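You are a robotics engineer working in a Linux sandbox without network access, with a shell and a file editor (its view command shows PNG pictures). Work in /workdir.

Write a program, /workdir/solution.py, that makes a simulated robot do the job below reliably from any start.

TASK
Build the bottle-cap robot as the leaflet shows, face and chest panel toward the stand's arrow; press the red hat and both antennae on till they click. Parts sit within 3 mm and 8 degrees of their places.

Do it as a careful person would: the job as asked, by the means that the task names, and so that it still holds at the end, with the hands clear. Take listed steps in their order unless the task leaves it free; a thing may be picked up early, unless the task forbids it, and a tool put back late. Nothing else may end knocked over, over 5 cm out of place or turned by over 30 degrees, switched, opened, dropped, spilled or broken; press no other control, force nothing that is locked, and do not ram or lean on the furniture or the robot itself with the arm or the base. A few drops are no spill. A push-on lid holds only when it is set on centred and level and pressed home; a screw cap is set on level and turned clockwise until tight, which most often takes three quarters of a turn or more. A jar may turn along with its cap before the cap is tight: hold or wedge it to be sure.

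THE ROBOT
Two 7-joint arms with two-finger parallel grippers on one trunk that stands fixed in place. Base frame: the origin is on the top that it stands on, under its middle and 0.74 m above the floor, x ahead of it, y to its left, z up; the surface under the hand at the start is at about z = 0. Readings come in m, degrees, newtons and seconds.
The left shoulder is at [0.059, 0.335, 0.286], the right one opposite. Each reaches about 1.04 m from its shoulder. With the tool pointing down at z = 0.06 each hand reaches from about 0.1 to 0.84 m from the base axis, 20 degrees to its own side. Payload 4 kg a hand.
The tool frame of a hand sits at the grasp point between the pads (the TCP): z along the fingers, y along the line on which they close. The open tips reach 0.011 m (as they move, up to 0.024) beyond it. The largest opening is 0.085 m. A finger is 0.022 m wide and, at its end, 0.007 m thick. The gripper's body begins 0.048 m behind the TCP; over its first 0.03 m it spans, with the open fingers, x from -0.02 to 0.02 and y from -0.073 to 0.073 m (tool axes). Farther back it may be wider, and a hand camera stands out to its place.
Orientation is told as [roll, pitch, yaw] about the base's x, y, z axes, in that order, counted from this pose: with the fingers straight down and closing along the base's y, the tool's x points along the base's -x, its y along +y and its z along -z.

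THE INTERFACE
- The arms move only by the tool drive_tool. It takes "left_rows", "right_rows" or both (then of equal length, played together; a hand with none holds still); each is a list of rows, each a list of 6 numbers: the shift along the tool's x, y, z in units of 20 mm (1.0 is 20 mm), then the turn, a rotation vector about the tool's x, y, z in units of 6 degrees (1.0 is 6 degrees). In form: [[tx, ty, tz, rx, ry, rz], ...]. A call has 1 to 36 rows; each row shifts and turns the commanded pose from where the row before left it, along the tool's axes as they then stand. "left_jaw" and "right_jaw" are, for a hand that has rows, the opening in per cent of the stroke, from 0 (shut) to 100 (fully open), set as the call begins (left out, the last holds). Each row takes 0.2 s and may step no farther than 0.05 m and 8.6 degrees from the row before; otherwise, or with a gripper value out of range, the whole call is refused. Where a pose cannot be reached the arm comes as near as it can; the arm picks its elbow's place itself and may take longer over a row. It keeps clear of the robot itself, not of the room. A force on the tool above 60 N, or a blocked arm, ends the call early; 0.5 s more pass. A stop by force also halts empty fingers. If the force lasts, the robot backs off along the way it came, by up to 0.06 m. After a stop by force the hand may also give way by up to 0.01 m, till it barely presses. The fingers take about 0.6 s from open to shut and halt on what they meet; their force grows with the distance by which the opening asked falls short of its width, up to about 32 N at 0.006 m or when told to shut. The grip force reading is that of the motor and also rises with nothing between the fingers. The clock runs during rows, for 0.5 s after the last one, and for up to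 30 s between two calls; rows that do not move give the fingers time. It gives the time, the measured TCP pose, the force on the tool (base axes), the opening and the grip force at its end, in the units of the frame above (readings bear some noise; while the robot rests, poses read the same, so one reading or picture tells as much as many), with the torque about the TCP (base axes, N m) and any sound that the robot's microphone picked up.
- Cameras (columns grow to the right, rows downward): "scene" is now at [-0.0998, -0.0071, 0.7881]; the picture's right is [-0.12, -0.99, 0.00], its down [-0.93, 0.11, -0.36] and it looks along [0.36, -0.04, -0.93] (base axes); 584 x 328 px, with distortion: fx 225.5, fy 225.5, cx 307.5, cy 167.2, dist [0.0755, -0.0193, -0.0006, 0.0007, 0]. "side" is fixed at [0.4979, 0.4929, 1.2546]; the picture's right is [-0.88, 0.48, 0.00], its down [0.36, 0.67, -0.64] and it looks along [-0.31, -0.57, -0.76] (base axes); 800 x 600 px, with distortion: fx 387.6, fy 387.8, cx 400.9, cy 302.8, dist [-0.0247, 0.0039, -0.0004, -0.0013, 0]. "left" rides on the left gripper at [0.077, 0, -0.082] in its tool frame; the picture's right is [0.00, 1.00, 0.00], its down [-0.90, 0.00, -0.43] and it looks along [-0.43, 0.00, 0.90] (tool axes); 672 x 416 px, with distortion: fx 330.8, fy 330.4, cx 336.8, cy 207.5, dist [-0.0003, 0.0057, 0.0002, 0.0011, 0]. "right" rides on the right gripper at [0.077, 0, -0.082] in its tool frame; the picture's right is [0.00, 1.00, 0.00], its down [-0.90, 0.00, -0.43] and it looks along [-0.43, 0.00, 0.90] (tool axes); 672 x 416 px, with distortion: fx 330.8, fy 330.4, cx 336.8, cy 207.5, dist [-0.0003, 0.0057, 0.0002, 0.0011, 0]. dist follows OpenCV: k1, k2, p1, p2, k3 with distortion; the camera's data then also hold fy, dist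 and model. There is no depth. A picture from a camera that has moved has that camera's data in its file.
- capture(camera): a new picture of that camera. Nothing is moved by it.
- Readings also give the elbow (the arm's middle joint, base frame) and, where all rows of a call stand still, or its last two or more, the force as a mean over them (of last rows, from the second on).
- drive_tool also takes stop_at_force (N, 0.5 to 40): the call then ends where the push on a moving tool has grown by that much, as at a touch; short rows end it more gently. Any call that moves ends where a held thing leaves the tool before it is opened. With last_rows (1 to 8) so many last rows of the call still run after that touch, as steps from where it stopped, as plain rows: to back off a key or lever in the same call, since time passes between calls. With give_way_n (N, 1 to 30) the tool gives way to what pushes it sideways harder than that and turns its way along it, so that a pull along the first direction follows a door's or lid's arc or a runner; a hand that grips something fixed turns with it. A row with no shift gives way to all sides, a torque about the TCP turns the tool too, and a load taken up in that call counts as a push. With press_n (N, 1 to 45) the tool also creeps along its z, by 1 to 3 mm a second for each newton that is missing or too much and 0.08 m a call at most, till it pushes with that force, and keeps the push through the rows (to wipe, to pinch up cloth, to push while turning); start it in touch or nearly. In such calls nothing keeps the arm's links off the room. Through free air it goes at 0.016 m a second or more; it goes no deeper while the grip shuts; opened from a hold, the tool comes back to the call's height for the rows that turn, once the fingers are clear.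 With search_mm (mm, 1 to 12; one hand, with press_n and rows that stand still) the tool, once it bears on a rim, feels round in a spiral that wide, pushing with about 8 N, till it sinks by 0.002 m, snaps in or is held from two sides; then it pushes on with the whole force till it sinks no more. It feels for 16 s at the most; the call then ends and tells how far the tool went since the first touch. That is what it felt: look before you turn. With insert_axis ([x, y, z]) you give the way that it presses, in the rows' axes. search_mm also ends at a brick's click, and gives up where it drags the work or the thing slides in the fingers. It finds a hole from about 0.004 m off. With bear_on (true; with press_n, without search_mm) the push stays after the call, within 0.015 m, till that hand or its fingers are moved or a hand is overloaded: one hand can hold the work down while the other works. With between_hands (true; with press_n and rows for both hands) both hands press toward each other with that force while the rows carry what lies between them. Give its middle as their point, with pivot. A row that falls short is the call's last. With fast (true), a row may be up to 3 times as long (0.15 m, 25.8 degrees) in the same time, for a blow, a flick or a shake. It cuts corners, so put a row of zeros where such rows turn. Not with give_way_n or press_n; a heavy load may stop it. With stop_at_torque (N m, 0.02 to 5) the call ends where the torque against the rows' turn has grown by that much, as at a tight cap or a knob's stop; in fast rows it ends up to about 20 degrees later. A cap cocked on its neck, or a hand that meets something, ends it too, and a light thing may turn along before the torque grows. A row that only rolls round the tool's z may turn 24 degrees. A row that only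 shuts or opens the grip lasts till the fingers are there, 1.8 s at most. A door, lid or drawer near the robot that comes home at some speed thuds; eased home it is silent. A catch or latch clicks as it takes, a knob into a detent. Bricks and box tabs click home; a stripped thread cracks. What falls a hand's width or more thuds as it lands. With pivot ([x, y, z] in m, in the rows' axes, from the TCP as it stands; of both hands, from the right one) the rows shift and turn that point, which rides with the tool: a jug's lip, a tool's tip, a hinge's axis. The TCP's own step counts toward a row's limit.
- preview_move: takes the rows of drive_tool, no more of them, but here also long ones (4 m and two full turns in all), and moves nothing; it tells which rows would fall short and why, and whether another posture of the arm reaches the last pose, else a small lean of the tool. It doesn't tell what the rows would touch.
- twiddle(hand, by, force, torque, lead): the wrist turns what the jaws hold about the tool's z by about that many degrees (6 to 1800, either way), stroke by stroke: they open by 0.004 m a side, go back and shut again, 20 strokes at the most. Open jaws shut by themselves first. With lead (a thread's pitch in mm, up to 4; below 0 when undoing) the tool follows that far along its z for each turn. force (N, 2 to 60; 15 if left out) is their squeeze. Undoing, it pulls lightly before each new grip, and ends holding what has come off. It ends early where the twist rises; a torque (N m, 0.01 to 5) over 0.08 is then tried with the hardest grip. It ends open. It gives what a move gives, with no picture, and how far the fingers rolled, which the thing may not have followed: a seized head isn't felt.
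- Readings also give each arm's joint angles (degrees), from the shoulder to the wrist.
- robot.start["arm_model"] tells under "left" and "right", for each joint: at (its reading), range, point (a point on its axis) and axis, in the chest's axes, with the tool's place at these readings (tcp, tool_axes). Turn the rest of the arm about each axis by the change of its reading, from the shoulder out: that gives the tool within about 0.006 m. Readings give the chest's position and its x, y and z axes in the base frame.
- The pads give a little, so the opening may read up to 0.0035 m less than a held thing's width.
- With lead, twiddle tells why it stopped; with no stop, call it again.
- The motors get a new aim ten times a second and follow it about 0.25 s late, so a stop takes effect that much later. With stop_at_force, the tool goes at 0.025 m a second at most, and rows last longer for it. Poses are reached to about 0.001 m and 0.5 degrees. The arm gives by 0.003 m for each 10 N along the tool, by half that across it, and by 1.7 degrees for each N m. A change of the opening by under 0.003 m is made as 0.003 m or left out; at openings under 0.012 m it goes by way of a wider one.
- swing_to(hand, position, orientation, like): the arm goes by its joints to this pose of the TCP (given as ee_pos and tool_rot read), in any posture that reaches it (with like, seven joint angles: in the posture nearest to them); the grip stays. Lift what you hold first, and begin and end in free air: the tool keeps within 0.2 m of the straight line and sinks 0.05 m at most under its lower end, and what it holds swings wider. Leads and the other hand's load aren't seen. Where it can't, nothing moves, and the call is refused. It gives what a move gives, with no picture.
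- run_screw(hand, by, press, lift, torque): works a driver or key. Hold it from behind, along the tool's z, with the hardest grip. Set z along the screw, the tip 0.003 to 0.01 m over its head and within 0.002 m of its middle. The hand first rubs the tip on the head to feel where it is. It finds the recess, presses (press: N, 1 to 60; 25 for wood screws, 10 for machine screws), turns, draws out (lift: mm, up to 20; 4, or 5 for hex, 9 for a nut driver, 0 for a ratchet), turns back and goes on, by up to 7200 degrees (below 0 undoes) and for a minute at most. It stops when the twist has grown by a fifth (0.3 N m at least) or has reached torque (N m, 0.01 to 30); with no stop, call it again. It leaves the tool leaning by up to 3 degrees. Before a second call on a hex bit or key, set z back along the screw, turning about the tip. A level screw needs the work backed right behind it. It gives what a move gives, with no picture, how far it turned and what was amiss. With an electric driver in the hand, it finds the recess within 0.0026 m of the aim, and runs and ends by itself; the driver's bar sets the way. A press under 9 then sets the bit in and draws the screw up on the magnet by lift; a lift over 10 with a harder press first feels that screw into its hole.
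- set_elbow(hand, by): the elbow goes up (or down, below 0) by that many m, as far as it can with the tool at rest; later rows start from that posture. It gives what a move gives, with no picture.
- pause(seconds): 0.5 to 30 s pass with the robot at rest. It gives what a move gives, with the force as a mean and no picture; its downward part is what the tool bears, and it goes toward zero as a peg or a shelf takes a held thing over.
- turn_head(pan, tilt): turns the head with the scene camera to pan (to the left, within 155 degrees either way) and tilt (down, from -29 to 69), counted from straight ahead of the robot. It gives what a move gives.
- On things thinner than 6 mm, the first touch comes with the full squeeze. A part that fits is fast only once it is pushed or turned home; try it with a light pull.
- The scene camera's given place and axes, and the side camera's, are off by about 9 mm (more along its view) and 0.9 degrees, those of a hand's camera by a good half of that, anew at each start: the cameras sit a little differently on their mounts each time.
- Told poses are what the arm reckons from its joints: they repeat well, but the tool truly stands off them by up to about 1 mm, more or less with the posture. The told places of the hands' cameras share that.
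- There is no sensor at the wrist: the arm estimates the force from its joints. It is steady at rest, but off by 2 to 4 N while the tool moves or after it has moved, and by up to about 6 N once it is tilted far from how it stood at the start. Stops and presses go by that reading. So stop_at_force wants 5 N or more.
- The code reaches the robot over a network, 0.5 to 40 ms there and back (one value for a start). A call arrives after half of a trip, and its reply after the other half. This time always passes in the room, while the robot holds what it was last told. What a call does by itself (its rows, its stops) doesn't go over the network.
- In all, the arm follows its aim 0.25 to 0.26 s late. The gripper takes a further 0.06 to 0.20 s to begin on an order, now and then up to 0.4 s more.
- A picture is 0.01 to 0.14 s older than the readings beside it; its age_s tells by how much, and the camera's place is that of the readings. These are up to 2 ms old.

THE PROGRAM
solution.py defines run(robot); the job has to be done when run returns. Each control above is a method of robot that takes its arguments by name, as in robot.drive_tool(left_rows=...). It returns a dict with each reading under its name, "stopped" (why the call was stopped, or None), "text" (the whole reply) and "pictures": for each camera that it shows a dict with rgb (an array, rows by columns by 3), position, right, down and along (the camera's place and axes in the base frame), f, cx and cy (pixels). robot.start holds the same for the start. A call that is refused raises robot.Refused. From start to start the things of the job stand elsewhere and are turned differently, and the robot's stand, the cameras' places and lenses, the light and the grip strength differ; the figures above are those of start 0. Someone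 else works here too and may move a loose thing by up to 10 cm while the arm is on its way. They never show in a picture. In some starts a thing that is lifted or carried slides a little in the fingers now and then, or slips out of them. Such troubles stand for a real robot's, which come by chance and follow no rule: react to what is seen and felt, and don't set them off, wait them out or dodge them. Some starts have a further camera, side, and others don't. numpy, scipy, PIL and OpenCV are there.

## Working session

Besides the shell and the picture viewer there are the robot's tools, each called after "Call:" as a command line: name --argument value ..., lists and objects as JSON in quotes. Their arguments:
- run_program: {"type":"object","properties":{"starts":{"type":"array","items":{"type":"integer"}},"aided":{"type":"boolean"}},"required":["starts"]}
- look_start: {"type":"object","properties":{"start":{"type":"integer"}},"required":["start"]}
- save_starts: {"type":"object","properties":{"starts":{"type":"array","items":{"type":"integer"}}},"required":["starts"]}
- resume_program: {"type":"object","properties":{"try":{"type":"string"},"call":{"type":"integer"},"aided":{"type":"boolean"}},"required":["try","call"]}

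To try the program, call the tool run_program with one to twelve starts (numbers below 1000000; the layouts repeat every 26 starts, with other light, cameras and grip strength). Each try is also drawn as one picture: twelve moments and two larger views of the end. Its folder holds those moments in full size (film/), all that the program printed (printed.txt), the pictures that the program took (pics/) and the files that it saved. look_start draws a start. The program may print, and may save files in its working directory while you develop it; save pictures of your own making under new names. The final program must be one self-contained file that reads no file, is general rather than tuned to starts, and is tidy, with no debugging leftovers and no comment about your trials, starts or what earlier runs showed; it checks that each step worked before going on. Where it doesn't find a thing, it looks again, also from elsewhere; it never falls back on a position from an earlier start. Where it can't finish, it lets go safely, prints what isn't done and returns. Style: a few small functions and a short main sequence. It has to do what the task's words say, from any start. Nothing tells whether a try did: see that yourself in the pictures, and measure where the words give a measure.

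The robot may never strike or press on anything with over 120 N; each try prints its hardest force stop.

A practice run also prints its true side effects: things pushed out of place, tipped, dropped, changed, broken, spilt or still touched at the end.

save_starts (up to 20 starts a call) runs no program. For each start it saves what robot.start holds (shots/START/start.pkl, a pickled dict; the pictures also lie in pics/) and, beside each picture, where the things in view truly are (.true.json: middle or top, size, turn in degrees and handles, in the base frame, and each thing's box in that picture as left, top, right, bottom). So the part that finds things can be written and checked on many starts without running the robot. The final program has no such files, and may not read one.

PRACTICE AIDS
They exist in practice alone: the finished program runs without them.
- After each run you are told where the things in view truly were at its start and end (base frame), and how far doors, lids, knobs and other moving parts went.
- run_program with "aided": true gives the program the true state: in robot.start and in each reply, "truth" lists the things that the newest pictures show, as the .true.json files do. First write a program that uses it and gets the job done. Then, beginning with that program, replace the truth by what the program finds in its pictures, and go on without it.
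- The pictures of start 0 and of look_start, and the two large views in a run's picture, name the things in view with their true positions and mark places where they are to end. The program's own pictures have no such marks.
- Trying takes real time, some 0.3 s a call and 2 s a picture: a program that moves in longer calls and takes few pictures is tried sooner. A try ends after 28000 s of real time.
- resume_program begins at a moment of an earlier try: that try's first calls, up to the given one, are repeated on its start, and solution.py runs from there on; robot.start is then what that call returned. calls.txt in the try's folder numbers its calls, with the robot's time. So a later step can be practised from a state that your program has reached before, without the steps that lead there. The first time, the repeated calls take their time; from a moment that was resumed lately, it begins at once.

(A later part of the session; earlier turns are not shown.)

```bash
cd /workdir && ls && wc -l src/*.py && cat build.sh && cat src/g_job.py
```

```text
__pycache__
alltruth.py
build.sh
crop.py
dev.py
ed.py
g1.py
g2.py
g3.py
g4.py
g5.py
g6.py
geo.py
lg.sh
lib0.py
lib1.py
mkheld.py
mkres.py
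mont.py
mounts0.pkl
pics
runs
shots
sim.py
solution.py
src
src_016
start0
t1.py
t10.py
t11.py
t12.py
t13.py
t14.py
t15.py
t16.py
t17.py
t2.py
t20.py
t21.py
t22.py
t23.py
t24.py
t25.py
t26.py
t27.py
t28.py
t29.py
t3.py
t30.py
t31.py
t32.py
t33.py
t34.py
t35.py
t36.py
t37.py
t4.py
t5.py
t6.py
t7.py
t8.py
t9.py
topview.py
tr.py
truth.txt
v
vis0.py
vw.py
x_survey.py
  179 src/a_geometry.py
  195 src/b_parts.py
  276 src/c_vision.py
  135 src/d_arm.py
  292 src/e_bench.py
  129 src/f_plan.py
  288 src/g_job.py
   85 src/z_dev.py
 1579 total
#!/bin/bash
# build.sh [extra file]: development build
cd /workdir; cat src/[a-y]_*.py src/z_dev.py $1 > solution.py; echo "run = _traced(run)" >> solution.py; python3 -m py_compile solution.py
# ---------------------------------------------------------------- the work

TAPS = [(0, 0), *[(radius * np.cos(a), radius * np.sin(a)) for radius in (1.3, 2.5) for a in np.arange(6) * np.pi / 3 + radius]]


def grip_of(arm):
    return Grip(arm.held.back, arm.width, 0)


def look_closely(bench, arm, thing, shots):
    """The part as fresh pictures show it; the last of them must not tell against it."""
    bench.review(shots, thing.kind)
    for found in bench.loose:
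        if found.kind is thing.kind and alike(found, thing):
            borne, due = support(found.shape, found.pose, shots[-1:], bench.things(found))[0]
            if borne > 0.3 * due - 4:
                return found
            bench.loose.remove(found)
    raise Snag(f'the {thing.kind.name} is not where it was')


def take(bench, plan):
    """Picks a part up, after a close look at it."""
    arm, kind, grip = bench.use(plan.arm), plan.thing.kind, plan.grip
    arm.jaws(plan.take.opening)
    height = plan.thing.high[2] + 12 - bottom(hand(plan.take.tool, grip.width))
    faces = [] if kind.round else bench.circle(arm, plan.thing.middle, 260)
    thing = look_closely(bench, arm, plan.thing, faces + bench.inspect(arm, raised(plan.take.tool, height)))
    places = [(cost + norm(between(pose @ grip.pose, arm.tool)) / 15, pose) for cost, pose in spins(kind, thing.pose)]
    hold = best_hold(bench, arm, grip, places, thing.low[2], thing)
    if hold.cost == np.inf:
        raise Snag(f'there is no room to take the {kind.name} that way')
    if hold.opening != plan.take.opening:
        arm.jaws(hold.opening)
    bench.go(arm, raised(hold.tool, height))
    if arm.feel(hold.tool) > 3:
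        raise Snag(f'the fingers met something on the way to the {kind.name}')
    arm.jaws(0)
    if abs(arm.opening - grip.width) > 3:
        arm.jaws(hold.opening)
        raise Snag(f'the fingers did not close on the {kind.name}')
    bench.loose.remove(thing)
    bench.lifted = kind
    arm.held, arm.width, arm.pick = Thing(kind, inv(grip.pose)), arm.opening, arm.tool
    bench.rise(arm)


def lay_down(bench, arm, put=None):
    """Puts the held part down on the tray."""
    kind = arm.held.kind
    holds = (best_hold(bench, arm, grip_of(arm), spins(kind, raised(there.pose, 1)), TRAY_FLOOR)
             for there in clear_spots(bench, arm.held, [kind.rests[0], *kind.falls]))
    put = put or next((hold for hold in holds if hold.cost < np.inf), None)
    if not put:
        raise Lost(f'there is no room to put the {kind.name} down')
    bench.go(arm, raised(put.tool, 30))
    arm.feel(put.tool)
    bench.loose += arm.burden(arm.tool)
    arm.jaws(put.opening)
    bench.rise(arm)


def drag(bench, thing):
    """Drags a part out of a tight spot, under the tips of the shut fingers."""
    arm = bench.nearest(thing.middle)[0]
    thing = look_closely(bench, arm, thing, bench.circle(arm, thing.middle, 190))
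    bench.loose.remove(thing)
    cost, *way = way_out(bench, thing)
    bench.loose.append(thing)
    if cost == np.inf:
        raise Lost(f'the {thing.kind.name} lies where the fingers cannot get at it')
    arm, tool, stroke, bench.loose[-1] = way
    bench.go(bench.use(arm), raised(tool, 30))
    arm.jaws(0)
    arm.feel(raised(tool, -6))
    arm.push(shift(*stroke) @ raised(arm.tool, -2), 10)
    bench.rise(arm)


def fetch(bench, step):
    """Gets a part into a hand, in a grip that can set it on; gives the arm."""
    for _ in range(6):
        things, places = bench.find(step.kind), seats(step, bench.seat(step))
        plan = best_plan(bench, [plan for thing in things for plan in takes(bench, thing, step.kind.grips)], places)
        detour = by_cost(way_round(bench, thing, places) for thing in things)[0] if plan.cost > FAIR_COST else NO_PLAN
        best = by_cost([detour, plan])[0]
        if best.cost == np.inf:
            drag(bench, things[0])
            continue
        try:
            take(bench, best)
        except Snag:
            bench.failed.append(best.take.tool)
            raise
        if best is plan:
            return plan.arm
        lay_down(bench, detour.arm, detour.put)
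    raise Lost(f'the {step.kind.name} does not come to lie well')


def measure_held(arm, shot):
    """Finds how the part lies in the fingers, where it may have slid down or swung; tells whether it was seen."""
    shot, kind, found = shot.in_hand(), arm.held.kind, []
    play = np.diag((0.3, 1.8, 0.3, 6, 2, 6) if kind is ANTENNA else (0.3, 0.6, 0.3, 0.3, 0.8, 0.3))
    for slide, tool in [(0, arm.tool), *product((2, 5, 8, 12), (arm.tool, arm.pick))]:
        down = -tool[2, :3] * (1, 0, 1)
        ways = np.vstack([play, [*down * min(slide, 2), 0, 0, 0]])
        pose = fit(kind.shape, shift(*down * slide) @ arm.held.pose, [shot], ways, (), (12, 8, 5, 3, 2, 2))
        borne, due = support(kind.shape, pose, [shot])[0]
        if borne > 0.35 * due:
            found.append((-borne * (1 if slide else 1.2), pose))
        if borne > 0.65 * due and not slide:
            break
    if found:
        arm.held = Thing(kind, by_cost(found)[0][1])
    return bool(found)


def over_seat(bench, arm, step):
    """The tool pose that would have the held part in its seat, spun no more than need be."""
    seat = bench.seat(step)
    if step.kind.round:
        now = inv(seat) @ arm.tool @ arm.held.pose
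        seat = seat @ turn('z', np.degrees(np.arctan2(now[1, 0] - now[0, 1], now[0, 0] + now[1, 1])))
    return seat @ arm.held.back


def slide_on(arm, step, home, drop):
    """Lowers the held part over its dowel or into its hole; where it doesn't go on, it is lifted again."""
    mouth = raised(home, step.entry)
    arm.glide(raised(mouth, 3), 25)
    arm.push(raised(mouth, -6), 12, stop_at_force=14)
    if mouth[2, 3] - arm.tool[2, 3] > 3.7:
        arm.clicked = False
        if step.clicks:
            press(arm, 20)
        else:
            arm.feel(raised(home, drop))
        if arm.clicked or mouth[2, 3] - arm.tool[2, 3] > (5 if step.clicks else 12):
            return True
    arm.glide(raised(mouth, 14), 25)
    return False


def thread(bench, arm, step, home, drop):
    """Aims the held part by sight and feels round for the way on; tells whether it went on."""
    for x, y in TAPS:
        shots = bench.inspect(arm, raised(home, step.entry + 14))
        if step.base not in bench.locate(shots):
            bench.relocate()
            raise Snag(f'the {step.base.name} is not where it was')
        if not measure_held(arm, shots[-1]):
            break
        home = over_seat(bench, arm, step)
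        bench.go(arm, raised(home, step.entry + 10))
        if slide_on(arm, step, shift(x, y) @ home, drop):
            return True
    return False


def press(arm, force):
    """Bears down in small steps, staying over the same spot, till there is a click or the force is reached."""
    spot = arm.tool
    while not arm.clicked and arm.load < force and spot[2, 3] - arm.aim[2, 3] < force:
        arm.push(shift(*spot[:2, 3] - arm.tool[:2, 3], -2) @ arm.aim, 10)
    arm.push(raised(spot, arm.tool[2, 3] - spot[2, 3]), 20)


def press_top(bench, step):
    """Presses a part home with the tips of the shut fingers; gives the arm."""
    places = spins(step.kind, raised(bench.seat(step), step.kind.shape.high[2] + 8))
    arm, hold = best_arm(bench, POKES, places)
    bench.go(bench.use(arm), raised(hold.tool, 30))
    arm.jaws(0)
    arm.clicked = False
    arm.feel(raised(hold.tool, -9))
    press(arm, 50)
    arm.glide(raised(hold.tool, 20), 60)
    arm.jaws(60)
    if not arm.clicked:
        raise Snag(f'the {step.kind.name} does not click')
    return arm


def set_on(bench, step):
    """Fetches a part, sets it in its place and lets go; gives the arm."""
    arm = next((arm for arm in bench.arms if arm.held), None) or fetch(bench, step)
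    hold = best_hold(bench, arm, grip_of(arm), seats(step, bench.seat(step)), 0)
    if hold.cost < np.inf:
        drop = (inv(bench.seat(step)) @ hold.tool @ arm.held.pose)[2, 3]
        bench.failed.append(hold.tool)
        if thread(bench, arm, step, raised(hold.tool, -drop), drop):
            bench.failed.pop()
            arm.jaws(hold.opening)
            arm.push(raised(arm.aim, step.entry + 14 - drop), 60)
            return arm
    lay_down(bench, arm)
    raise Snag(f'the {step.kind.name} does not go on as it is held')


def in_place(bench, step, shots):
    """Whether pictures show a part in its seat."""
    shape, seat, others = step.kind.shape, bench.seat(step), bench.things()
    pose = fit(shape, seat, shots, np.array([2, 2, 1, 1, 1, 5]), others)
    off, lean = norm(apply(pose, shape.middle) - apply(seat, shape.middle)), norm(between(seat, pose)[:2])
    borne, due = support(shape, pose, shots, others).sum(0)
    return borne > 0.3 * due + 3 and off < 3 and lean < 8


def sits(bench, arm, step):
    """Looks whether the part has come to sit; if need be, from more sides."""
    shots = [arm.look()] + bench.peek(arm, arm.tool, 1)
    for yaw in (180, 90, 270, None):
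        bench.locate(shots)
        if in_place(bench, step, shots):
            return True
        shots += bench.view(arm, bench.seat(step)[:3, 3], 200, yaw) if yaw else []
    bench.last_seen[step.kind] = bench.built[0].middle
    return False


def persist(action, bench, *details):
    """Tries something again where it goes wrong, the hands drawn back in between."""
    for _ in range(8):
        try:
            return action(bench, *details)
        except Snag as snag:
            reason = snag
            for arm in bench.arms:
                bench.rise(arm)
    raise Lost(reason)


def do(bench, step):
    """One step of the leaflet."""
    for _ in range(4):
        arm = persist(set_on, bench, step)
        if persist(sits, bench, arm, step):
            if not step.clicks or arm.clicked or persist(sits, bench, persist(press_top, bench, step), step):
                bench.built.append(Thing(step.kind, bench.seat(step)))
                bench.lifted = None
                return
    raise Lost(f'the {step.kind.name} does not stay in its place')


def square_head(bench):
    """Looks whether the head, which is free on its dowel, faces the way of the arrow, and turns it if not."""
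    index = [thing.kind for thing in bench.built].index(HEAD)
    shots = bench.circle(bench.nearest(bench.built[index].middle)[0], bench.built[index].middle, 220)
    bench.locate(shots)
    head = bench.built[index]
    error = between(face_first(head, shots, bench.things(head)).pose, bench.built[0].pose)[2]
    if abs(error) > 4:
        arm, hold = best_arm(bench, HEAD.grips, [(0, head.pose)], head)
        bench.use(arm).jaws(hold.opening)
        bench.go(arm, raised(hold.tool, 70))
        if arm.feel(hold.tool) < 3:
            arm.jaws(0)
            bench.move_built(index, head.pose @ turn('z', np.clip(error, -45, 45)))
            arm.push(bench.built[index].pose @ head.back @ arm.aim, 10)
            arm.jaws(hold.opening)
        raise Snag('the head does not face the way of the arrow')


def withdraw(bench):
    """Puts down what is still held and parks the arms."""
    for arm in bench.arms:
        bench.rise(arm)
        if arm.held:
            lay_down(bench, arm)
    for arm in bench.arms:
        bench.use(arm)


def run(robot):
    bench = Bench(robot)
    try:
        bench.survey()
        for step in STEPS:
            do(bench, step)
        persist(square_head, bench)
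    except (Snag, Lost) as reason:
        left_out = [step.kind.name for step in STEPS[max(0, len(bench.built) - 1):]]
        print(f'Not finished: {reason}. Parts not set on: {", ".join(left_out) or "none"}.')
    try:
        persist(withdraw, bench)
    except Lost as reason:
        print(f'The hands are not clear: {reason}.')
```

```bash
cd /workdir && cat src/f_plan.py
```

```text
# ---------------------------------------------------------------- choosing grips

Hold = namedtuple('Hold', 'cost tool opening')
Plan = namedtuple('Plan', 'cost thing arm grip take put')
NO_HOLD, NO_PLAN = Hold(np.inf, None, None), Plan(np.inf, *[None] * 5)
FAIR_COST = 9


def by_cost(options):
    return sorted(options, key=lambda option: option[0])


def spins(kind, pose):
    """(cost, pose) pairs for the turns of a part about its axis that leave it the same."""
    if not kind.round:
        return [(0, pose)]
    if abs(pose[2, 2]) > 0.9:
        return [(0, pose @ turn('z', angle)) for angle in range(0, 360, 15)]
    down = np.degrees(np.arctan2(-pose[2, 1], -pose[2, 0]))
    return [(abs(angle) / 15, pose @ turn('z', down + angle)) for angle in range(-45, 46, 15)]


def best_hold(bench, arm, grip, places, floor, but=None, limit=np.inf):
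    """The best way to have a grip on a part at one of the (cost, pose) places, coming from above."""
    options, obstacles = [], bench.obstacles(arm, but)
    for cost, pose in places:
        tool = pose @ grip.pose
        if cost < limit and tool[2, 2] < 0.1 and bottom(hand(tool, grip.width)) > floor + 0.3:
            cost += max(arm.strain(raised(tool, lift)) for lift in (0, 40, 90))
            cost += poor_view(tool)
            cost += 2 * sum(norm(tool[:3, 3] - t[:3, 3]) < 20 and norm(between(tool, t)) < 20 for t in bench.failed)
            options += [Hold(cost + extra, tool, grip.width + slack) for slack, extra in ((14, 0), (8, 0.7), (4, 2))]
    best = NO_HOLD
    for option in by_cost(options):
        if option.cost >= min(best.cost, limit):
            break
        room = clearance(hand(option.tool, option.opening) + hand(option.tool, grip.width)[:1], obstacles, 6, 0.5)
        if room > 0.5 and clearance([arm.bulk(arm.solve(raised(option.tool, lift)), 0)[3] for lift in (0, 90)], obstacles, 16, 15) > 15:
            best = by_cost([best, option._replace(cost=option.cost + (6 - room) ** 2 / 10)])[0]
    return best


def best_arm(bench, options, places, but=None):
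    """The arm that best has one of the grips at one of the places, and its hold."""
    holds = [(best_hold(bench, arm, grip, [(cost + grip.cost, pose) for cost, pose in places], 0, but), arm)
             for arm, grip in product(bench.arms, options)]
    hold, arm = min(holds, key=lambda pair: pair[0].cost)
    if hold.cost == np.inf:
        raise Lost('neither hand can get at the head')
    return arm, hold


def takes(bench, thing, grips, limit=np.inf):
    """The ways to take a part, as plans that still lack its setting down."""
    plans = []
    for grip, arm in product(grips, bench.arms):
        cost = grip.cost + norm(thing.middle - arm.shoulder) / 300
        take = best_hold(bench, arm, grip, spins(thing.kind, thing.pose), thing.low[2], thing, limit - cost)
        if take.cost < np.inf:
            plans.append(Plan(cost + take.cost, thing, arm, grip, take, None))
    return plans


def best_plan(bench, plans, places):
    """The best of the plans, completed by setting the part at one of the places."""
    best = NO_PLAN
    for plan in by_cost(plans):
        if plan.cost < best.cost:
            put = best_hold(bench, plan.arm, plan.grip, places, TRAY_FLOOR, plan.thing, best.cost - plan.cost)
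            best = by_cost([best, plan._replace(cost=plan.cost + put.cost, put=put)])[0]
    return best


def seats(step, seat):
    return [(drop / 10, pose) for drop in step.drops for _, pose in spins(step.kind, raised(seat, drop))]


def clear_spots(bench, thing, rests):
    """The part, laid at free places on the two trays in all directions."""
    places = [bench.scenery[0].pose @ shift(x, y) for y, x in product((20, 50), (-40, 30, -100, 100))]
    places += [shift(*bench.cap_tray + (0, y)) for y in (0, -40)]
    for place, laid, yaw in product(places, [Placed(thing.shape, rest) for rest in rests], range(0, 360, 45)):
        there = Thing(thing.kind, place @ turn('z', yaw) @ shift(*-laid.middle[:2], TRAY_FLOOR - laid.low[2]) @ laid.pose)
        if clearance([there], bench.things(thing)) > 15:
            yield there


def best_stop(bench, plans, stops, grips, places):
    """The best of the plans to lay a part down at one of the stops; its cost includes going on from there to the places."""
    best = NO_PLAN
    for there in stops:
        plan = best_plan(bench, plans, spins(there.kind, raised(there.pose, 1)))
        if plan.cost < np.inf:
            after = best_plan(bench, takes(bench, there, grips, 8), places).cost
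            best = by_cost([best, plan._replace(cost=min(after, 12) + plan.cost / 2 + 1)])[0]
            if best.cost < FAIR_COST:
                break
    return best


def way_round(bench, thing, places):
    """A plan to lay a part down where it can be taken well, or at least where it can be stood up."""
    kind, stops = thing.kind, list(clear_spots(bench, thing, thing.kind.rests[:1]))
    plans = by_cost(takes(bench, thing, [*kind.grips, *kind.rescues]))[:8]
    best = best_stop(bench, plans, stops, kind.grips, places)
    if best.cost < np.inf:
        return best
    return best_stop(bench, plans, clear_spots(bench, thing, kind.falls), kind.rescues, [(0, raised(there.pose, 1)) for there in stops])


def way_out(bench, thing):
    """How to drag a part to where it can be taken: (cost, arm, first tool pose, stroke, the part afterwards)."""
    kind, others, best = thing.kind, bench.things(), (np.inf,)
    top, axis = thing.skin[thing.skin[:, 2] > thing.high[2] - 1].mean(0), unit(thing.pose[:3, 2] * (1, 1, 0))
    top[2], snug = thing.high[2], min(clearance([thing], others), 0)
    for length, bearing in product((10, 18), range(0, 360, 20)):
        way = apply(turn('z', bearing), (length, 0, 0))
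        path = [Thing(kind, shift(*way * part) @ thing.pose) for part in (0.3, 0.6, 1)]
        rolled = (way - axis * (way @ axis)) * (kind.round and abs(thing.pose[2, 2]) < 0.9)
        if clearance(path, others) < snug - 0.5:
            continue
        after = min([plan.cost for plan in takes(bench, path[-1], [*kind.grips, *kind.rescues], 9)], default=20 - clearance(path[-1:], others, 10))
        for arm, grip in product(bench.arms, POKES):
            first = shift(*top - rolled / 2) @ turn('z', bearing)
            holds = [best_hold(bench, arm, grip, [(0, shift(*(way + rolled) * part) @ first)], 0) for part in (0, 0.5, 1)]
            best = by_cost([best, (after + grip.cost + max(hold.cost for hold in holds) / 2 + norm(rolled) / 6, arm, holds[0].tool, way + rolled, path[-1])])[0]
    return best
```

```bash
cd /workdir && cat src/e_bench.py src/d_arm.py
```

```text
# ---------------------------------------------------------------- the workplace

WALL = blank(slab(100, 1800, 0, 900, x=50), pitch=200)
BASE = blank(lathe((62, 0), (62, 340), sides=16))
POLE = blank(np.vstack([slab(100, 100, 0, 1, x=-30), slab(100, 120, 850, 851, x=-100)]), pitch=20)
RIM_AND_BLOCKS = blank(*[slab(306, 4, 0, 14, y=y) for y in (-106, 106)], *[slab(4, 216, 0, 14, x=x) for x in (-151, 151)], *BLOCKS, pitch=4)
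LEAFLET = blank(np.array([[x, y, z] for x in (-360, 260) for y, z in ((128, 0), (224, 275), (380, 275), (380, 0))]), pitch=25)
# Ways round: three joint angles of a drawn-in arm, how far the forearm has turned, and over which part of its turn the shoulder keeps to them.
VIAS = [(*posture, roll, *part) for part, posture, roll in product([(0.5, 0.5), (0, 0), (1, 1), (0, 1)],
                                                                   [(10, 95, 70), (-5, 115, 50), (20, 65, 80), (0, 95, 20), (-10, 130, 60)], (0.5, 0, 1))]
VIAS += list(np.random.default_rng(0).uniform((-30, 50, 15, 0, -0.2, 0.5), (45, 135, 100, 1, 0.5, 1.2), (60, 6)))


def around_tray(pose):
    """The tray's rim and blocks, and the leaflet and the wall behind it."""
    if pose[0, 1] < 0:
        pose = pose @ turn('z', 180)
    pose = shift(*pose[:3, 3]) @ turn('z', np.degrees(np.arctan2(pose[1, 0], pose[0, 0])))
    return [Placed(RIM_AND_BLOCKS, pose), Placed(LEAFLET, pose), Placed(WALL, shift(pose[0, 3] + 375))]


def side_wall(y):
    return Placed(WALL, shift(y=y) @ turn('z', 90))


def apart(a, b):
    return norm(a.middle - b.middle) > 10 and clearance([a], [b], 1) > -3


def bottom(shapes):
    return min(shape.low[2] for shape in shapes)


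class Bench:
    """What stands where, and how the arms get about among it and look at it."""

    def __init__(self, robot):
        self.arms = [Arm(robot, 'right'), Arm(robot, 'left')]
        self.loose, self.built, self.scenery = [], [], []
        self.trunk = [Placed(BASE, shift(*arm.shoulder[:2])) for arm in self.arms] + [Placed(POLE, shift())]
        left = self.arms[1]
        self.wall = side_wall(max(450, *[shape.high[1] + 30 for shape in left.bulk(left.joints, 85)]))
        self.ceiling = 280   # what hasn't been seen may reach this high
        self.last_seen, self.failed, self.lifted, self.cap_tray = {}, [], None, None

    def things(self, but=None):
        return [thing for thing in self.loose + self.built + self.scenery + self.trunk if thing is not but]

    def other(self, arm):
        return self.arms[arm is self.arms[0]]

    def obstacles(self, arm, but=None, parked=True):
        other = self.other(arm)
        return [*self.things(but), self.wall, *other.bulk(PARKED if parked else other.joints, 85)]

    def room(self, arm, joints, obstacles):
        """The free space round the arm and what it holds."""
        *shapes, upper_arm = arm.bulk(joints, arm.opening)
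        shapes += arm.burden(shapes[0].pose)
        return min(clearance(shapes, obstacles, 16, 0), clearance([upper_arm], [self.wall], 16), bottom(shapes) - self.ceiling + 10)

    def use(self, arm):
        """Parks the other arm, high and out of the way."""
        other = self.other(arm)
        if abs(other.joints - PARKED).max() > 5:
            self.go(other, other.frames(PARKED)[-1])
        return arm

    def least_room(self, arm, path, obstacles, enough):
        """The least room along a path of joint angles; the search ends when it is no more than enough."""
        least = np.inf
        for first, last in zip(path, path[1:]):
            for joints in np.linspace(first, last, 3 + int(max(abs(last - first) / (2, 2, 3, 2, 4, 4, 8)))):
                least = min(least, self.room(arm, joints, obstacles))
                if least <= enough:
                    return least
        return least

    def column(self, arm, tool, obstacles):
        """A tool pose and the ones straight above it that the arm is free to rise to, each with its room."""
        column = [(self.room(arm, arm.solve(tool), obstacles), tool)]
        for higher in (raised(tool, lift) for lift in np.arange(15, 460 - tool[2, 3], 15)):
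            room = self.room(arm, arm.solve(higher), obstacles)
            if arm.strain(higher) == np.inf or room < 2 <= column[-1][0]:
                break
            column.append((room, higher))
        return column

    def route(self, arm, starts, ends, obstacles):
        """The lowest of the starts and ends between which a swing is clear, and its joint angles."""
        best, lowest = (-np.inf,), min(starts[0][2, 3], ends[0][2, 3])
        for level, via in chain(product(np.arange(0, 460, 25) + lowest, [None]), product((lowest + 50, 200, 300), VIAS)):
            start, end = (next((tool for tool in tools if tool[2, 3] > level - 1), tools[-1]) for tools in (starts, ends))
            path = [arm.joints if start is arm.tool else arm.solve(start), arm.solve(end)]
            if via is not None:
                lift, bend, pitch, roll, *parts = via
                path[1:1] = [(path[0] + (path[1] - path[0]) * (part, 0, 1, 0, roll, 0, 0.5)) * (1, 0, 1, 0, 1, 0, 1) + (0, lift, 0, bend, 0, pitch, 0)
                             for part in sorted(set(parts))]
                if any(arm.frames(joints)[-1][2, 3] < 200 or abs(joints[0]) > JOINT_LIMITS[0] for joints in path[1:-1]):
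                    continue
            least = self.least_room(arm, path, obstacles, best[0])
            if least > best[0]:
                best = least, start, path[1:], end
            if best[0] > (15 if via is None else 8):
                break
        if best[0] < 2:
            raise Barred(f'the {arm.side} arm has no free way')
        return best[1:]

    def go(self, arm, goal):
        """Moves the tool to a pose, straight if that is short and clear, else over the top.

        Close to the trunk, the arm keeps clear of it by itself.
        """
        forearm = arm.bulk(arm.joints, 0)[3:4]
        obstacles = [o for o in self.obstacles(arm, parked=False) if o not in self.trunk or clearance(forearm, [o]) > 8]
        way, rotation = goal[:3, 3] - arm.tool[:3, 3], between(arm.tool, goal)
        line = [shift(*way * part) @ arm.tool @ twist([0, 0, 0, *rotation * part]) for part in np.linspace(0, 1, 12)[1:]]
        if norm(way) > 180 or norm(rotation) > 12 or any(arm.strain(t) == np.inf or self.room(arm, arm.solve(t), obstacles) < 4 for t in line):
            starts, ends = ([tool for _, tool in self.column(arm, pose, obstacles)] for pose in (arm.tool, goal))
            start, path, end = self.route(arm, starts, ends, obstacles)
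            if start is not arm.tool:
                arm.push(start, 120)
                _, path, end = self.route(arm, [arm.tool], ends, obstacles)
            for joints in path:
                arm.swing(joints)
            if end is goal:
                return
        arm.glide(goal)

    def rise(self, arm):
        """Goes straight up till the hand and what it holds are free."""
        column = self.column(arm, arm.tool, self.obstacles(arm))
        tool = next((tool for room, tool in column if room > 12), column[-1][1])
        if tool is not arm.tool:
            arm.push(tool, 60)

    def look_from(self, arm, options):
        """A picture from the cheapest of the (cost, tool pose) options that is free, as a list."""
        obstacles, options = self.obstacles(arm), by_cost((cost + arm.strain(tool), tool) for cost, tool in options)
        free = (tool for cost, tool in options if cost < np.inf and self.room(arm, arm.solve(tool), obstacles) > 10)
        for tool in islice(free, 2):
            with suppress(Barred):
                self.go(self.use(arm), tool)
                return [arm.look()]
        return []

    def view(self, arm, target, distance, yaw):
        """A picture of a point; at yaw 180 the camera looks toward its own shoulder."""
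        bearing = np.degrees(np.arctan2(*(target[:2] - arm.shoulder[:2])[::-1]))
        options = []
        for swivel, lean, way, scale in product((0, -25, 25), (0, 15, 30), range(0, 360, 60), (1, 1.15, 1.4)):
            tool = turn('z', bearing + yaw + swivel) @ turn('ZYZ', (way, lean, -way)) @ DOWN
            tool[:3, 3] = target - apply(tool @ arm.mount, (0, 0, distance * scale))
            options.append((abs(swivel) / 30 + lean / 20 + 4 * (scale - 1), tool))
        return self.look_from(arm, options)

    def circle(self, arm, target, distance, yaws=(300, 180, 60)):
        return [shot for yaw in yaws for shot in self.view(arm, target, distance, yaw)]

    def nearest(self, point):
        """The arms, the one nearer to a point first."""
        return sorted(self.arms, key=lambda arm: norm(arm.shoulder - point))

    def peek(self, arm, tool, side):
        """A picture past the fingers, from beside a tool pose, of what lies ahead of it."""
        return self.look_from(arm, [(lift / 40 + abs(back - 50) / 30 + abs(aside - 35) / 25, raised(tool @ shift(-back, side * aside, -25), lift))
                                    for lift, back, aside in product((0, 15, 30, 50, 80, 120), (50, 25, 0), (35, 15))])

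    def inspect(self, arm, tool):
        """Pictures from both sides of a tool pose, and then from the pose itself."""
        shots = self.peek(arm, tool, 1) + self.peek(arm, tool, -1)
        self.go(arm, tool)
        return shots + [arm.look()]

    def base(self, step):
        return next(thing for thing in self.built if thing.kind is step.base)

    def seat(self, step):
        return self.base(step).pose @ step.seat

    def move_built(self, first, pose):
        """Gives a built thing a new pose; those set on after it go along."""
        move = pose @ self.built[first].back
        self.built[first:] = [Thing(thing.kind, move @ thing.pose) for thing in self.built[first:]]

    def locate(self, shots):
        """Follows the stand, the body and the head in pictures; gives the kinds that were seen."""
        seen = []
        for index, kind in enumerate(thing.kind for thing in self.built):
            if kind in PLAY:
                others = self.things(self.built[index])
                pose = fit(kind.shape, self.built[index].pose, shots, np.array(PLAY[kind]), others, (12, 8, 5, 3, 2, 2))
                if confirmed(support(kind.shape, pose, shots, others)):
                    self.move_built(index, pose)
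                    seen.append(kind)
        return seen

    def missing(self, kind):
        held = [arm.held for arm in self.arms if arm.held]
        return sum(step.kind is kind for step in STEPS) - sum(thing.kind is kind for thing in self.loose + self.built + held)

    def review(self, shots, wanted=None):
        """Brings the tray and the loose parts up to date with pictures, and looks in them for missing parts."""
        found, others = [], self.loose + self.built
        tray = fit(TRAY.shape, self.scenery[0].pose, shots, np.array([2, 2, 0.5, 0.01, 0.01, 0.5]), others)
        if confirmed(support(TRAY.shape, tray, shots, others), 2):
            self.scenery = around_tray(tray)
        for thing in list(self.loose):
            shape, others = thing.shape, self.things(thing)
            pose = fit(shape, thing.pose, shots, doubt_at_rest(thing.pose), others, (12, 8, 5, 3, 2))
            lengths = support(shape, pose, shots, others)
            in_view = sum(shot.shows(thing.skin, others).mean() > 0.7 for shot in shots)
            if in_view > 1 or (in_view and not confirmed(lengths)):
                self.loose.remove(thing)
                self.last_seen[thing.kind] = thing.middle
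                if confirmed(lengths, 2):
                    found.append((evidence(lengths), Thing(thing.kind, pose)))
        if wanted:
            found += detect(wanted, shots, [t for t in self.things() if t.shape is not wanted.shape], fallen=wanted is self.lifted)
        self.admit(found, shots)
        for kind in PARTS:
            if self.missing(kind):
                self.admit(detect(kind, shots, self.things(), fallen=kind is self.lifted), shots)

    def admit(self, found, shots):
        """Takes in things by the weight of their evidence, unless their place or number is taken."""
        for _, thing in sorted(found, key=lambda pair: -pair[0]):
            outside = all(fixed.distance([thing.middle], 1) > 0 for fixed in self.scenery)
            if self.missing(thing.kind) and outside and all(apart(thing, other) for other in self.loose + self.built):
                self.loose.append(face_first(thing, shots, self.things()))

    def sweep(self, near):
        """Pairs of pictures of ever farther places, starting near a point."""
        places = [near, *[np.array([x, y, 10]) for x in (-20, 110, 260, 410) for y in range(-620, 500, 160)]]
        for place in sorted(places, key=lambda place: norm(place - near)):
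            for arm in self.nearest(place):
                shots = [] if self.other(arm).held else self.circle(arm, place, 330, (220, 140, 60))
                if len(shots) > 1:
                    yield shots
                    break

    def find(self, kind):
        """The loose parts of a kind; those that have gone from sight are searched for."""
        sweep = self.sweep(self.last_seen.get(kind, self.scenery[0].middle))
        while self.missing(kind):
            shots = next(sweep, None)
            if not shots:
                raise Lost(f'the {kind.name} is not to be seen')
            self.review(shots)
        return [thing for thing in self.loose if thing.kind is kind]

    def sight(self, kind, shots):
        """The best sighting of the stand or the tray in any one picture."""
        for shots in chain([shots], self.sweep(np.array([300, -200, 10]))):
            found = [pair for shot in shots for pair in detect(kind, [shot], times=1)]
            if found:
                return max(found, key=lambda pair: pair[0])[1]
        raise Lost(f'the {kind.name} is not to be seen')

    def relocate(self):
        """Finds the stand again, with all that is on it."""
        self.move_built(0, self.sight(STAND, []).pose)

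    def survey(self):
        """Looks over the table with both hands, and calibrates their cameras on the stand."""
        for arm in self.arms:
            arm.push(raised(arm.tool, max(0, self.ceiling + 30 - arm.tool[2, 3])), 120)
        shots = []
        for arm, bearings in zip(self.arms[::-1], ((0, -30, -60), (60, 30, 0, -35, -70))):
            for bearing in bearings:
                shots += self.view(arm, apply(shift(*arm.shoulder[:2]) @ turn('z', bearing), (270, 0, 0)), 420, 180)
        self.built = [self.sight(STAND, shots)]
        self.scenery = around_tray(self.sight(TRAY, shots).pose)
        self.ceiling = 140
        for arm in self.arms:
            close = self.circle(arm, apply(self.built[0].pose, (0, 0, 20)), 270, (320, 250, 180, 110, 40))
            sightings = [(shot, found[0][1].pose) for shot in close for found in [detect(STAND, [shot], times=1)] if found]
            if len(sightings) < 3:
                raise Lost('the stand is not to be seen from near')
            self.built = [Thing(STAND, calibrate(arm, sightings))]
            shots += close
        tray = self.sight(TRAY, shots).pose
        self.scenery = around_tray(fit(TRAY.shape, tray, shots, doubt_at_rest(tray)))
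        self.review(shots)
        self.wall = side_wall(max([450] + [thing.middle[1] + 190 for thing in self.loose]))
        for kind in PARTS:
            self.find(kind)
        self.cap_tray = np.mean([thing.middle[:2] for thing in self.loose if thing.kind in CAPS], axis=0)
        self.ceiling = 14


# ---------------------------------------------------------------- one arm

LINKS = (0, 420.8, 0, 314.3, 0, 309.5, 0)
JOINT_LIMITS = np.array([168, 120, 168, 143, 115, 112, 168])
PARKED = np.array([0, -30, 0, 88, 0, 22, 0])
DOWN = turn('y', 180)
UPPER_ARM = blank(lathe((52, -LINKS[1]), (76, -30), (76, 50), sides=12), pitch=20)
FOREARM = blank(lathe((52, -LINKS[3]), (60, -30), (60, 50), sides=12), pitch=20)


def hand(tool, opening):
    return [Placed(shape, tool) for shape in (fingers(round(opening)), PALM, WRIST)]


class Arm:
    """An arm with its gripper and camera. A held thing's pose is in the tool's frame."""

    def __init__(self, robot, side):
        self.robot, self.side = robot, side
        self.signs = np.array([1, 1, -1, 1, -1, 1, -1]) if side == 'right' else np.array([-1, 1, 1, 1, 1, 1, 1])
        self.shoulder = np.array([60, -330 * self.signs[0], 285.7])
        self.held, self.width, self.pick, self.clicked = None, 0, None, False
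        self.read(robot.start)
        self.aim = self.tool
        picture = robot.start['pictures'][side]
        camera = shift(*1000 * np.array(picture['position']))
        camera[:3, :3] = Rotation.from_matrix(np.c_[picture['right'], picture['down'], picture['along']]).as_matrix()
        self.mount = inv(self.tool) @ camera
        self.casts = [colour_cast(picture['rgb'])]

    def read(self, reply):
        self.tool = shift(*1000 * np.array(reply[self.side + '_ee_pos'])) @ turn('xyz', reply[self.side + '_tool_rot']) @ DOWN
        self.joints = np.array(reply[self.side + '_joint angles'])
        self.opening = 1000 * reply[self.side + '_opening']
        self.load = reply[self.side + '_force'][2]
        self.clicked |= any(line.startswith('heard') and ('snap' in line or 'click' in line) for line in reply['text'].split('\n'))

    def frames(self, joints):
        """The poses at the end of each link; the last is the tool's."""
        frames = [shift(*self.shoulder)]
        for axis, angle, length in zip('zyzyzyz', joints * self.signs + (0, 0, 0, 0, 0, 0, 180), LINKS):
            frames.append(frames[-1] @ turn(axis, angle) @ shift(z=length))
        return frames

    def solve(self, tool):
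        """The joint angles for a tool pose, elbow up."""
        upper, fore, hand = LINKS[1::2]
        x, y, z = apply(tool, (0, 0, -hand)) - self.shoulder
        bend = np.arccos(np.clip((x * x + y * y + z * z - upper ** 2 - fore ** 2) / (2 * upper * fore), -1, 1))
        lift = np.arctan2(np.hypot(x, y), z) - np.arctan2(fore * np.sin(bend), upper + fore * np.cos(bend))
        bearing, lift, bend = np.degrees([np.arctan2(y, x), lift, bend])
        wrist = turn('ZY', (bearing, lift + bend)).T @ tool
        roll, pitch, spin = np.degrees([np.arctan2(wrist[1, 2], wrist[0, 2]), np.arccos(np.clip(wrist[2, 2], -1, 1)),
                                        np.arctan2(-wrist[2, 1], wrist[2, 0])])
        if abs(roll) > 130:
            roll, pitch, spin = roll % 360 - 180, -pitch, spin % 360 - 180
        return np.array([bearing, lift, 0, bend, roll, pitch, spin]) * self.signs

    def strain(self, tool):
        """A cost for nearing the joints' limits; infinite beyond them."""
        joints = self.solve(tool)
        spare = min(*(JOINT_LIMITS - abs(joints)), joints[3] - 20, abs(joints[5]) - 8)
        return np.inf if spare < 0 else max(0, 1 - spare / 15) ** 2 + abs(joints[4]) / 200

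    def burden(self, tool):
        return [Thing(self.held.kind, tool @ self.held.pose)] if self.held else []

    def bulk(self, joints, opening):
        """The placed shapes of the arm, from the fingers to the shoulder."""
        frames = self.frames(joints)
        return [*hand(frames[-1], opening), Placed(FOREARM, frames[4]), Placed(UPPER_ARM, frames[2])]

    def settle(self, reply, aim):
        """Takes in a reply, and notices a held part that has gone."""
        self.read(reply)
        self.aim = self.tool if reply['stopped'] else aim
        if self.held and self.opening < self.width - 5:
            name, self.held = self.held.kind.name, None
            raise Snag(f'the {name} slipped out of the fingers')

    def swing(self, end, stride=55):
        """Goes to the given joint angles, in arcs short enough to stay near their chords."""
        for joints in np.linspace(self.joints, end, 2 + int(abs(end - self.joints)[:6].max() // stride))[1:]:
            tool = self.frames(joints)[-1]
            try:
                reply = self.robot.swing_to(hand=self.side, position=(tool[:3, 3] / 1000).tolist(), like=joints.tolist(),
                                            orientation=Rotation.from_matrix((tool @ DOWN)[:3, :3]).as_euler('xyz', degrees=True).tolist())
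            except self.robot.Refused as refusal:
                if stride < 15:
                    raise Barred(f'the {self.side} arm will not go there: {refusal}')
                return self.swing(end, stride / 2)
            self.settle(reply, tool)
            if norm(self.tool[:3, 3] - tool[:3, 3]) > 10:
                raise Snag(f'the {self.side} arm was held up')

    def push(self, tool, speed, **options):
        """Aims along a straight line at speed (mm/s); gives the distance by which the tool fell short."""
        way, rotation = tool[:3, 3] - self.aim[:3, 3], between(self.aim, tool)
        count = int(np.clip(np.ceil(max(norm(way) / (0.2 * speed), norm(rotation) / 6)), 1, 36))
        rows = [[*(way @ (self.aim @ twist([0, 0, 0, *rotation * k / count]))[:3, :3] / count / 20).tolist(), *(rotation / count / 6).tolist()]
                for k in range(count)]
        self.settle(self.robot.drive_tool(**{self.side + '_rows': rows}, **options), tool)
        return norm(self.tool[:3, 3] - tool[:3, 3])

    def glide(self, tool, speed=120):
        """A straight move through free air."""
        for _ in range(3):
            if self.push(tool, speed) < 2.5:
                return
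            self.aim = self.tool
        raise Barred(f'the {self.side} arm fell short')

    def feel(self, tool):
        """A slow move that ends at a touch. The force reading is noisy, so a touch has to be felt twice."""
        short = np.inf
        for _ in range(4):
            before, short = short, self.push(tool, 25, stop_at_force=8)
            if short < 2 or before - short < 2:
                break
        return short

    def jaws(self, opening):
        if opening:
            self.held = None
        reply = self.robot.drive_tool(**{self.side + '_rows': [[0] * 6] * 3, self.side + '_jaw': float(min(100, opening / 0.85))})
        self.settle(reply, self.aim)

    def look(self):
        self.settle(self.robot.pause(seconds=0.5), self.aim)
        picture = self.robot.capture(camera=self.side)['pictures'][self.side]
        if len(self.casts) < 9:
            self.casts.append(colour_cast(picture['rgb']))
        return Shot(picture, self)
```

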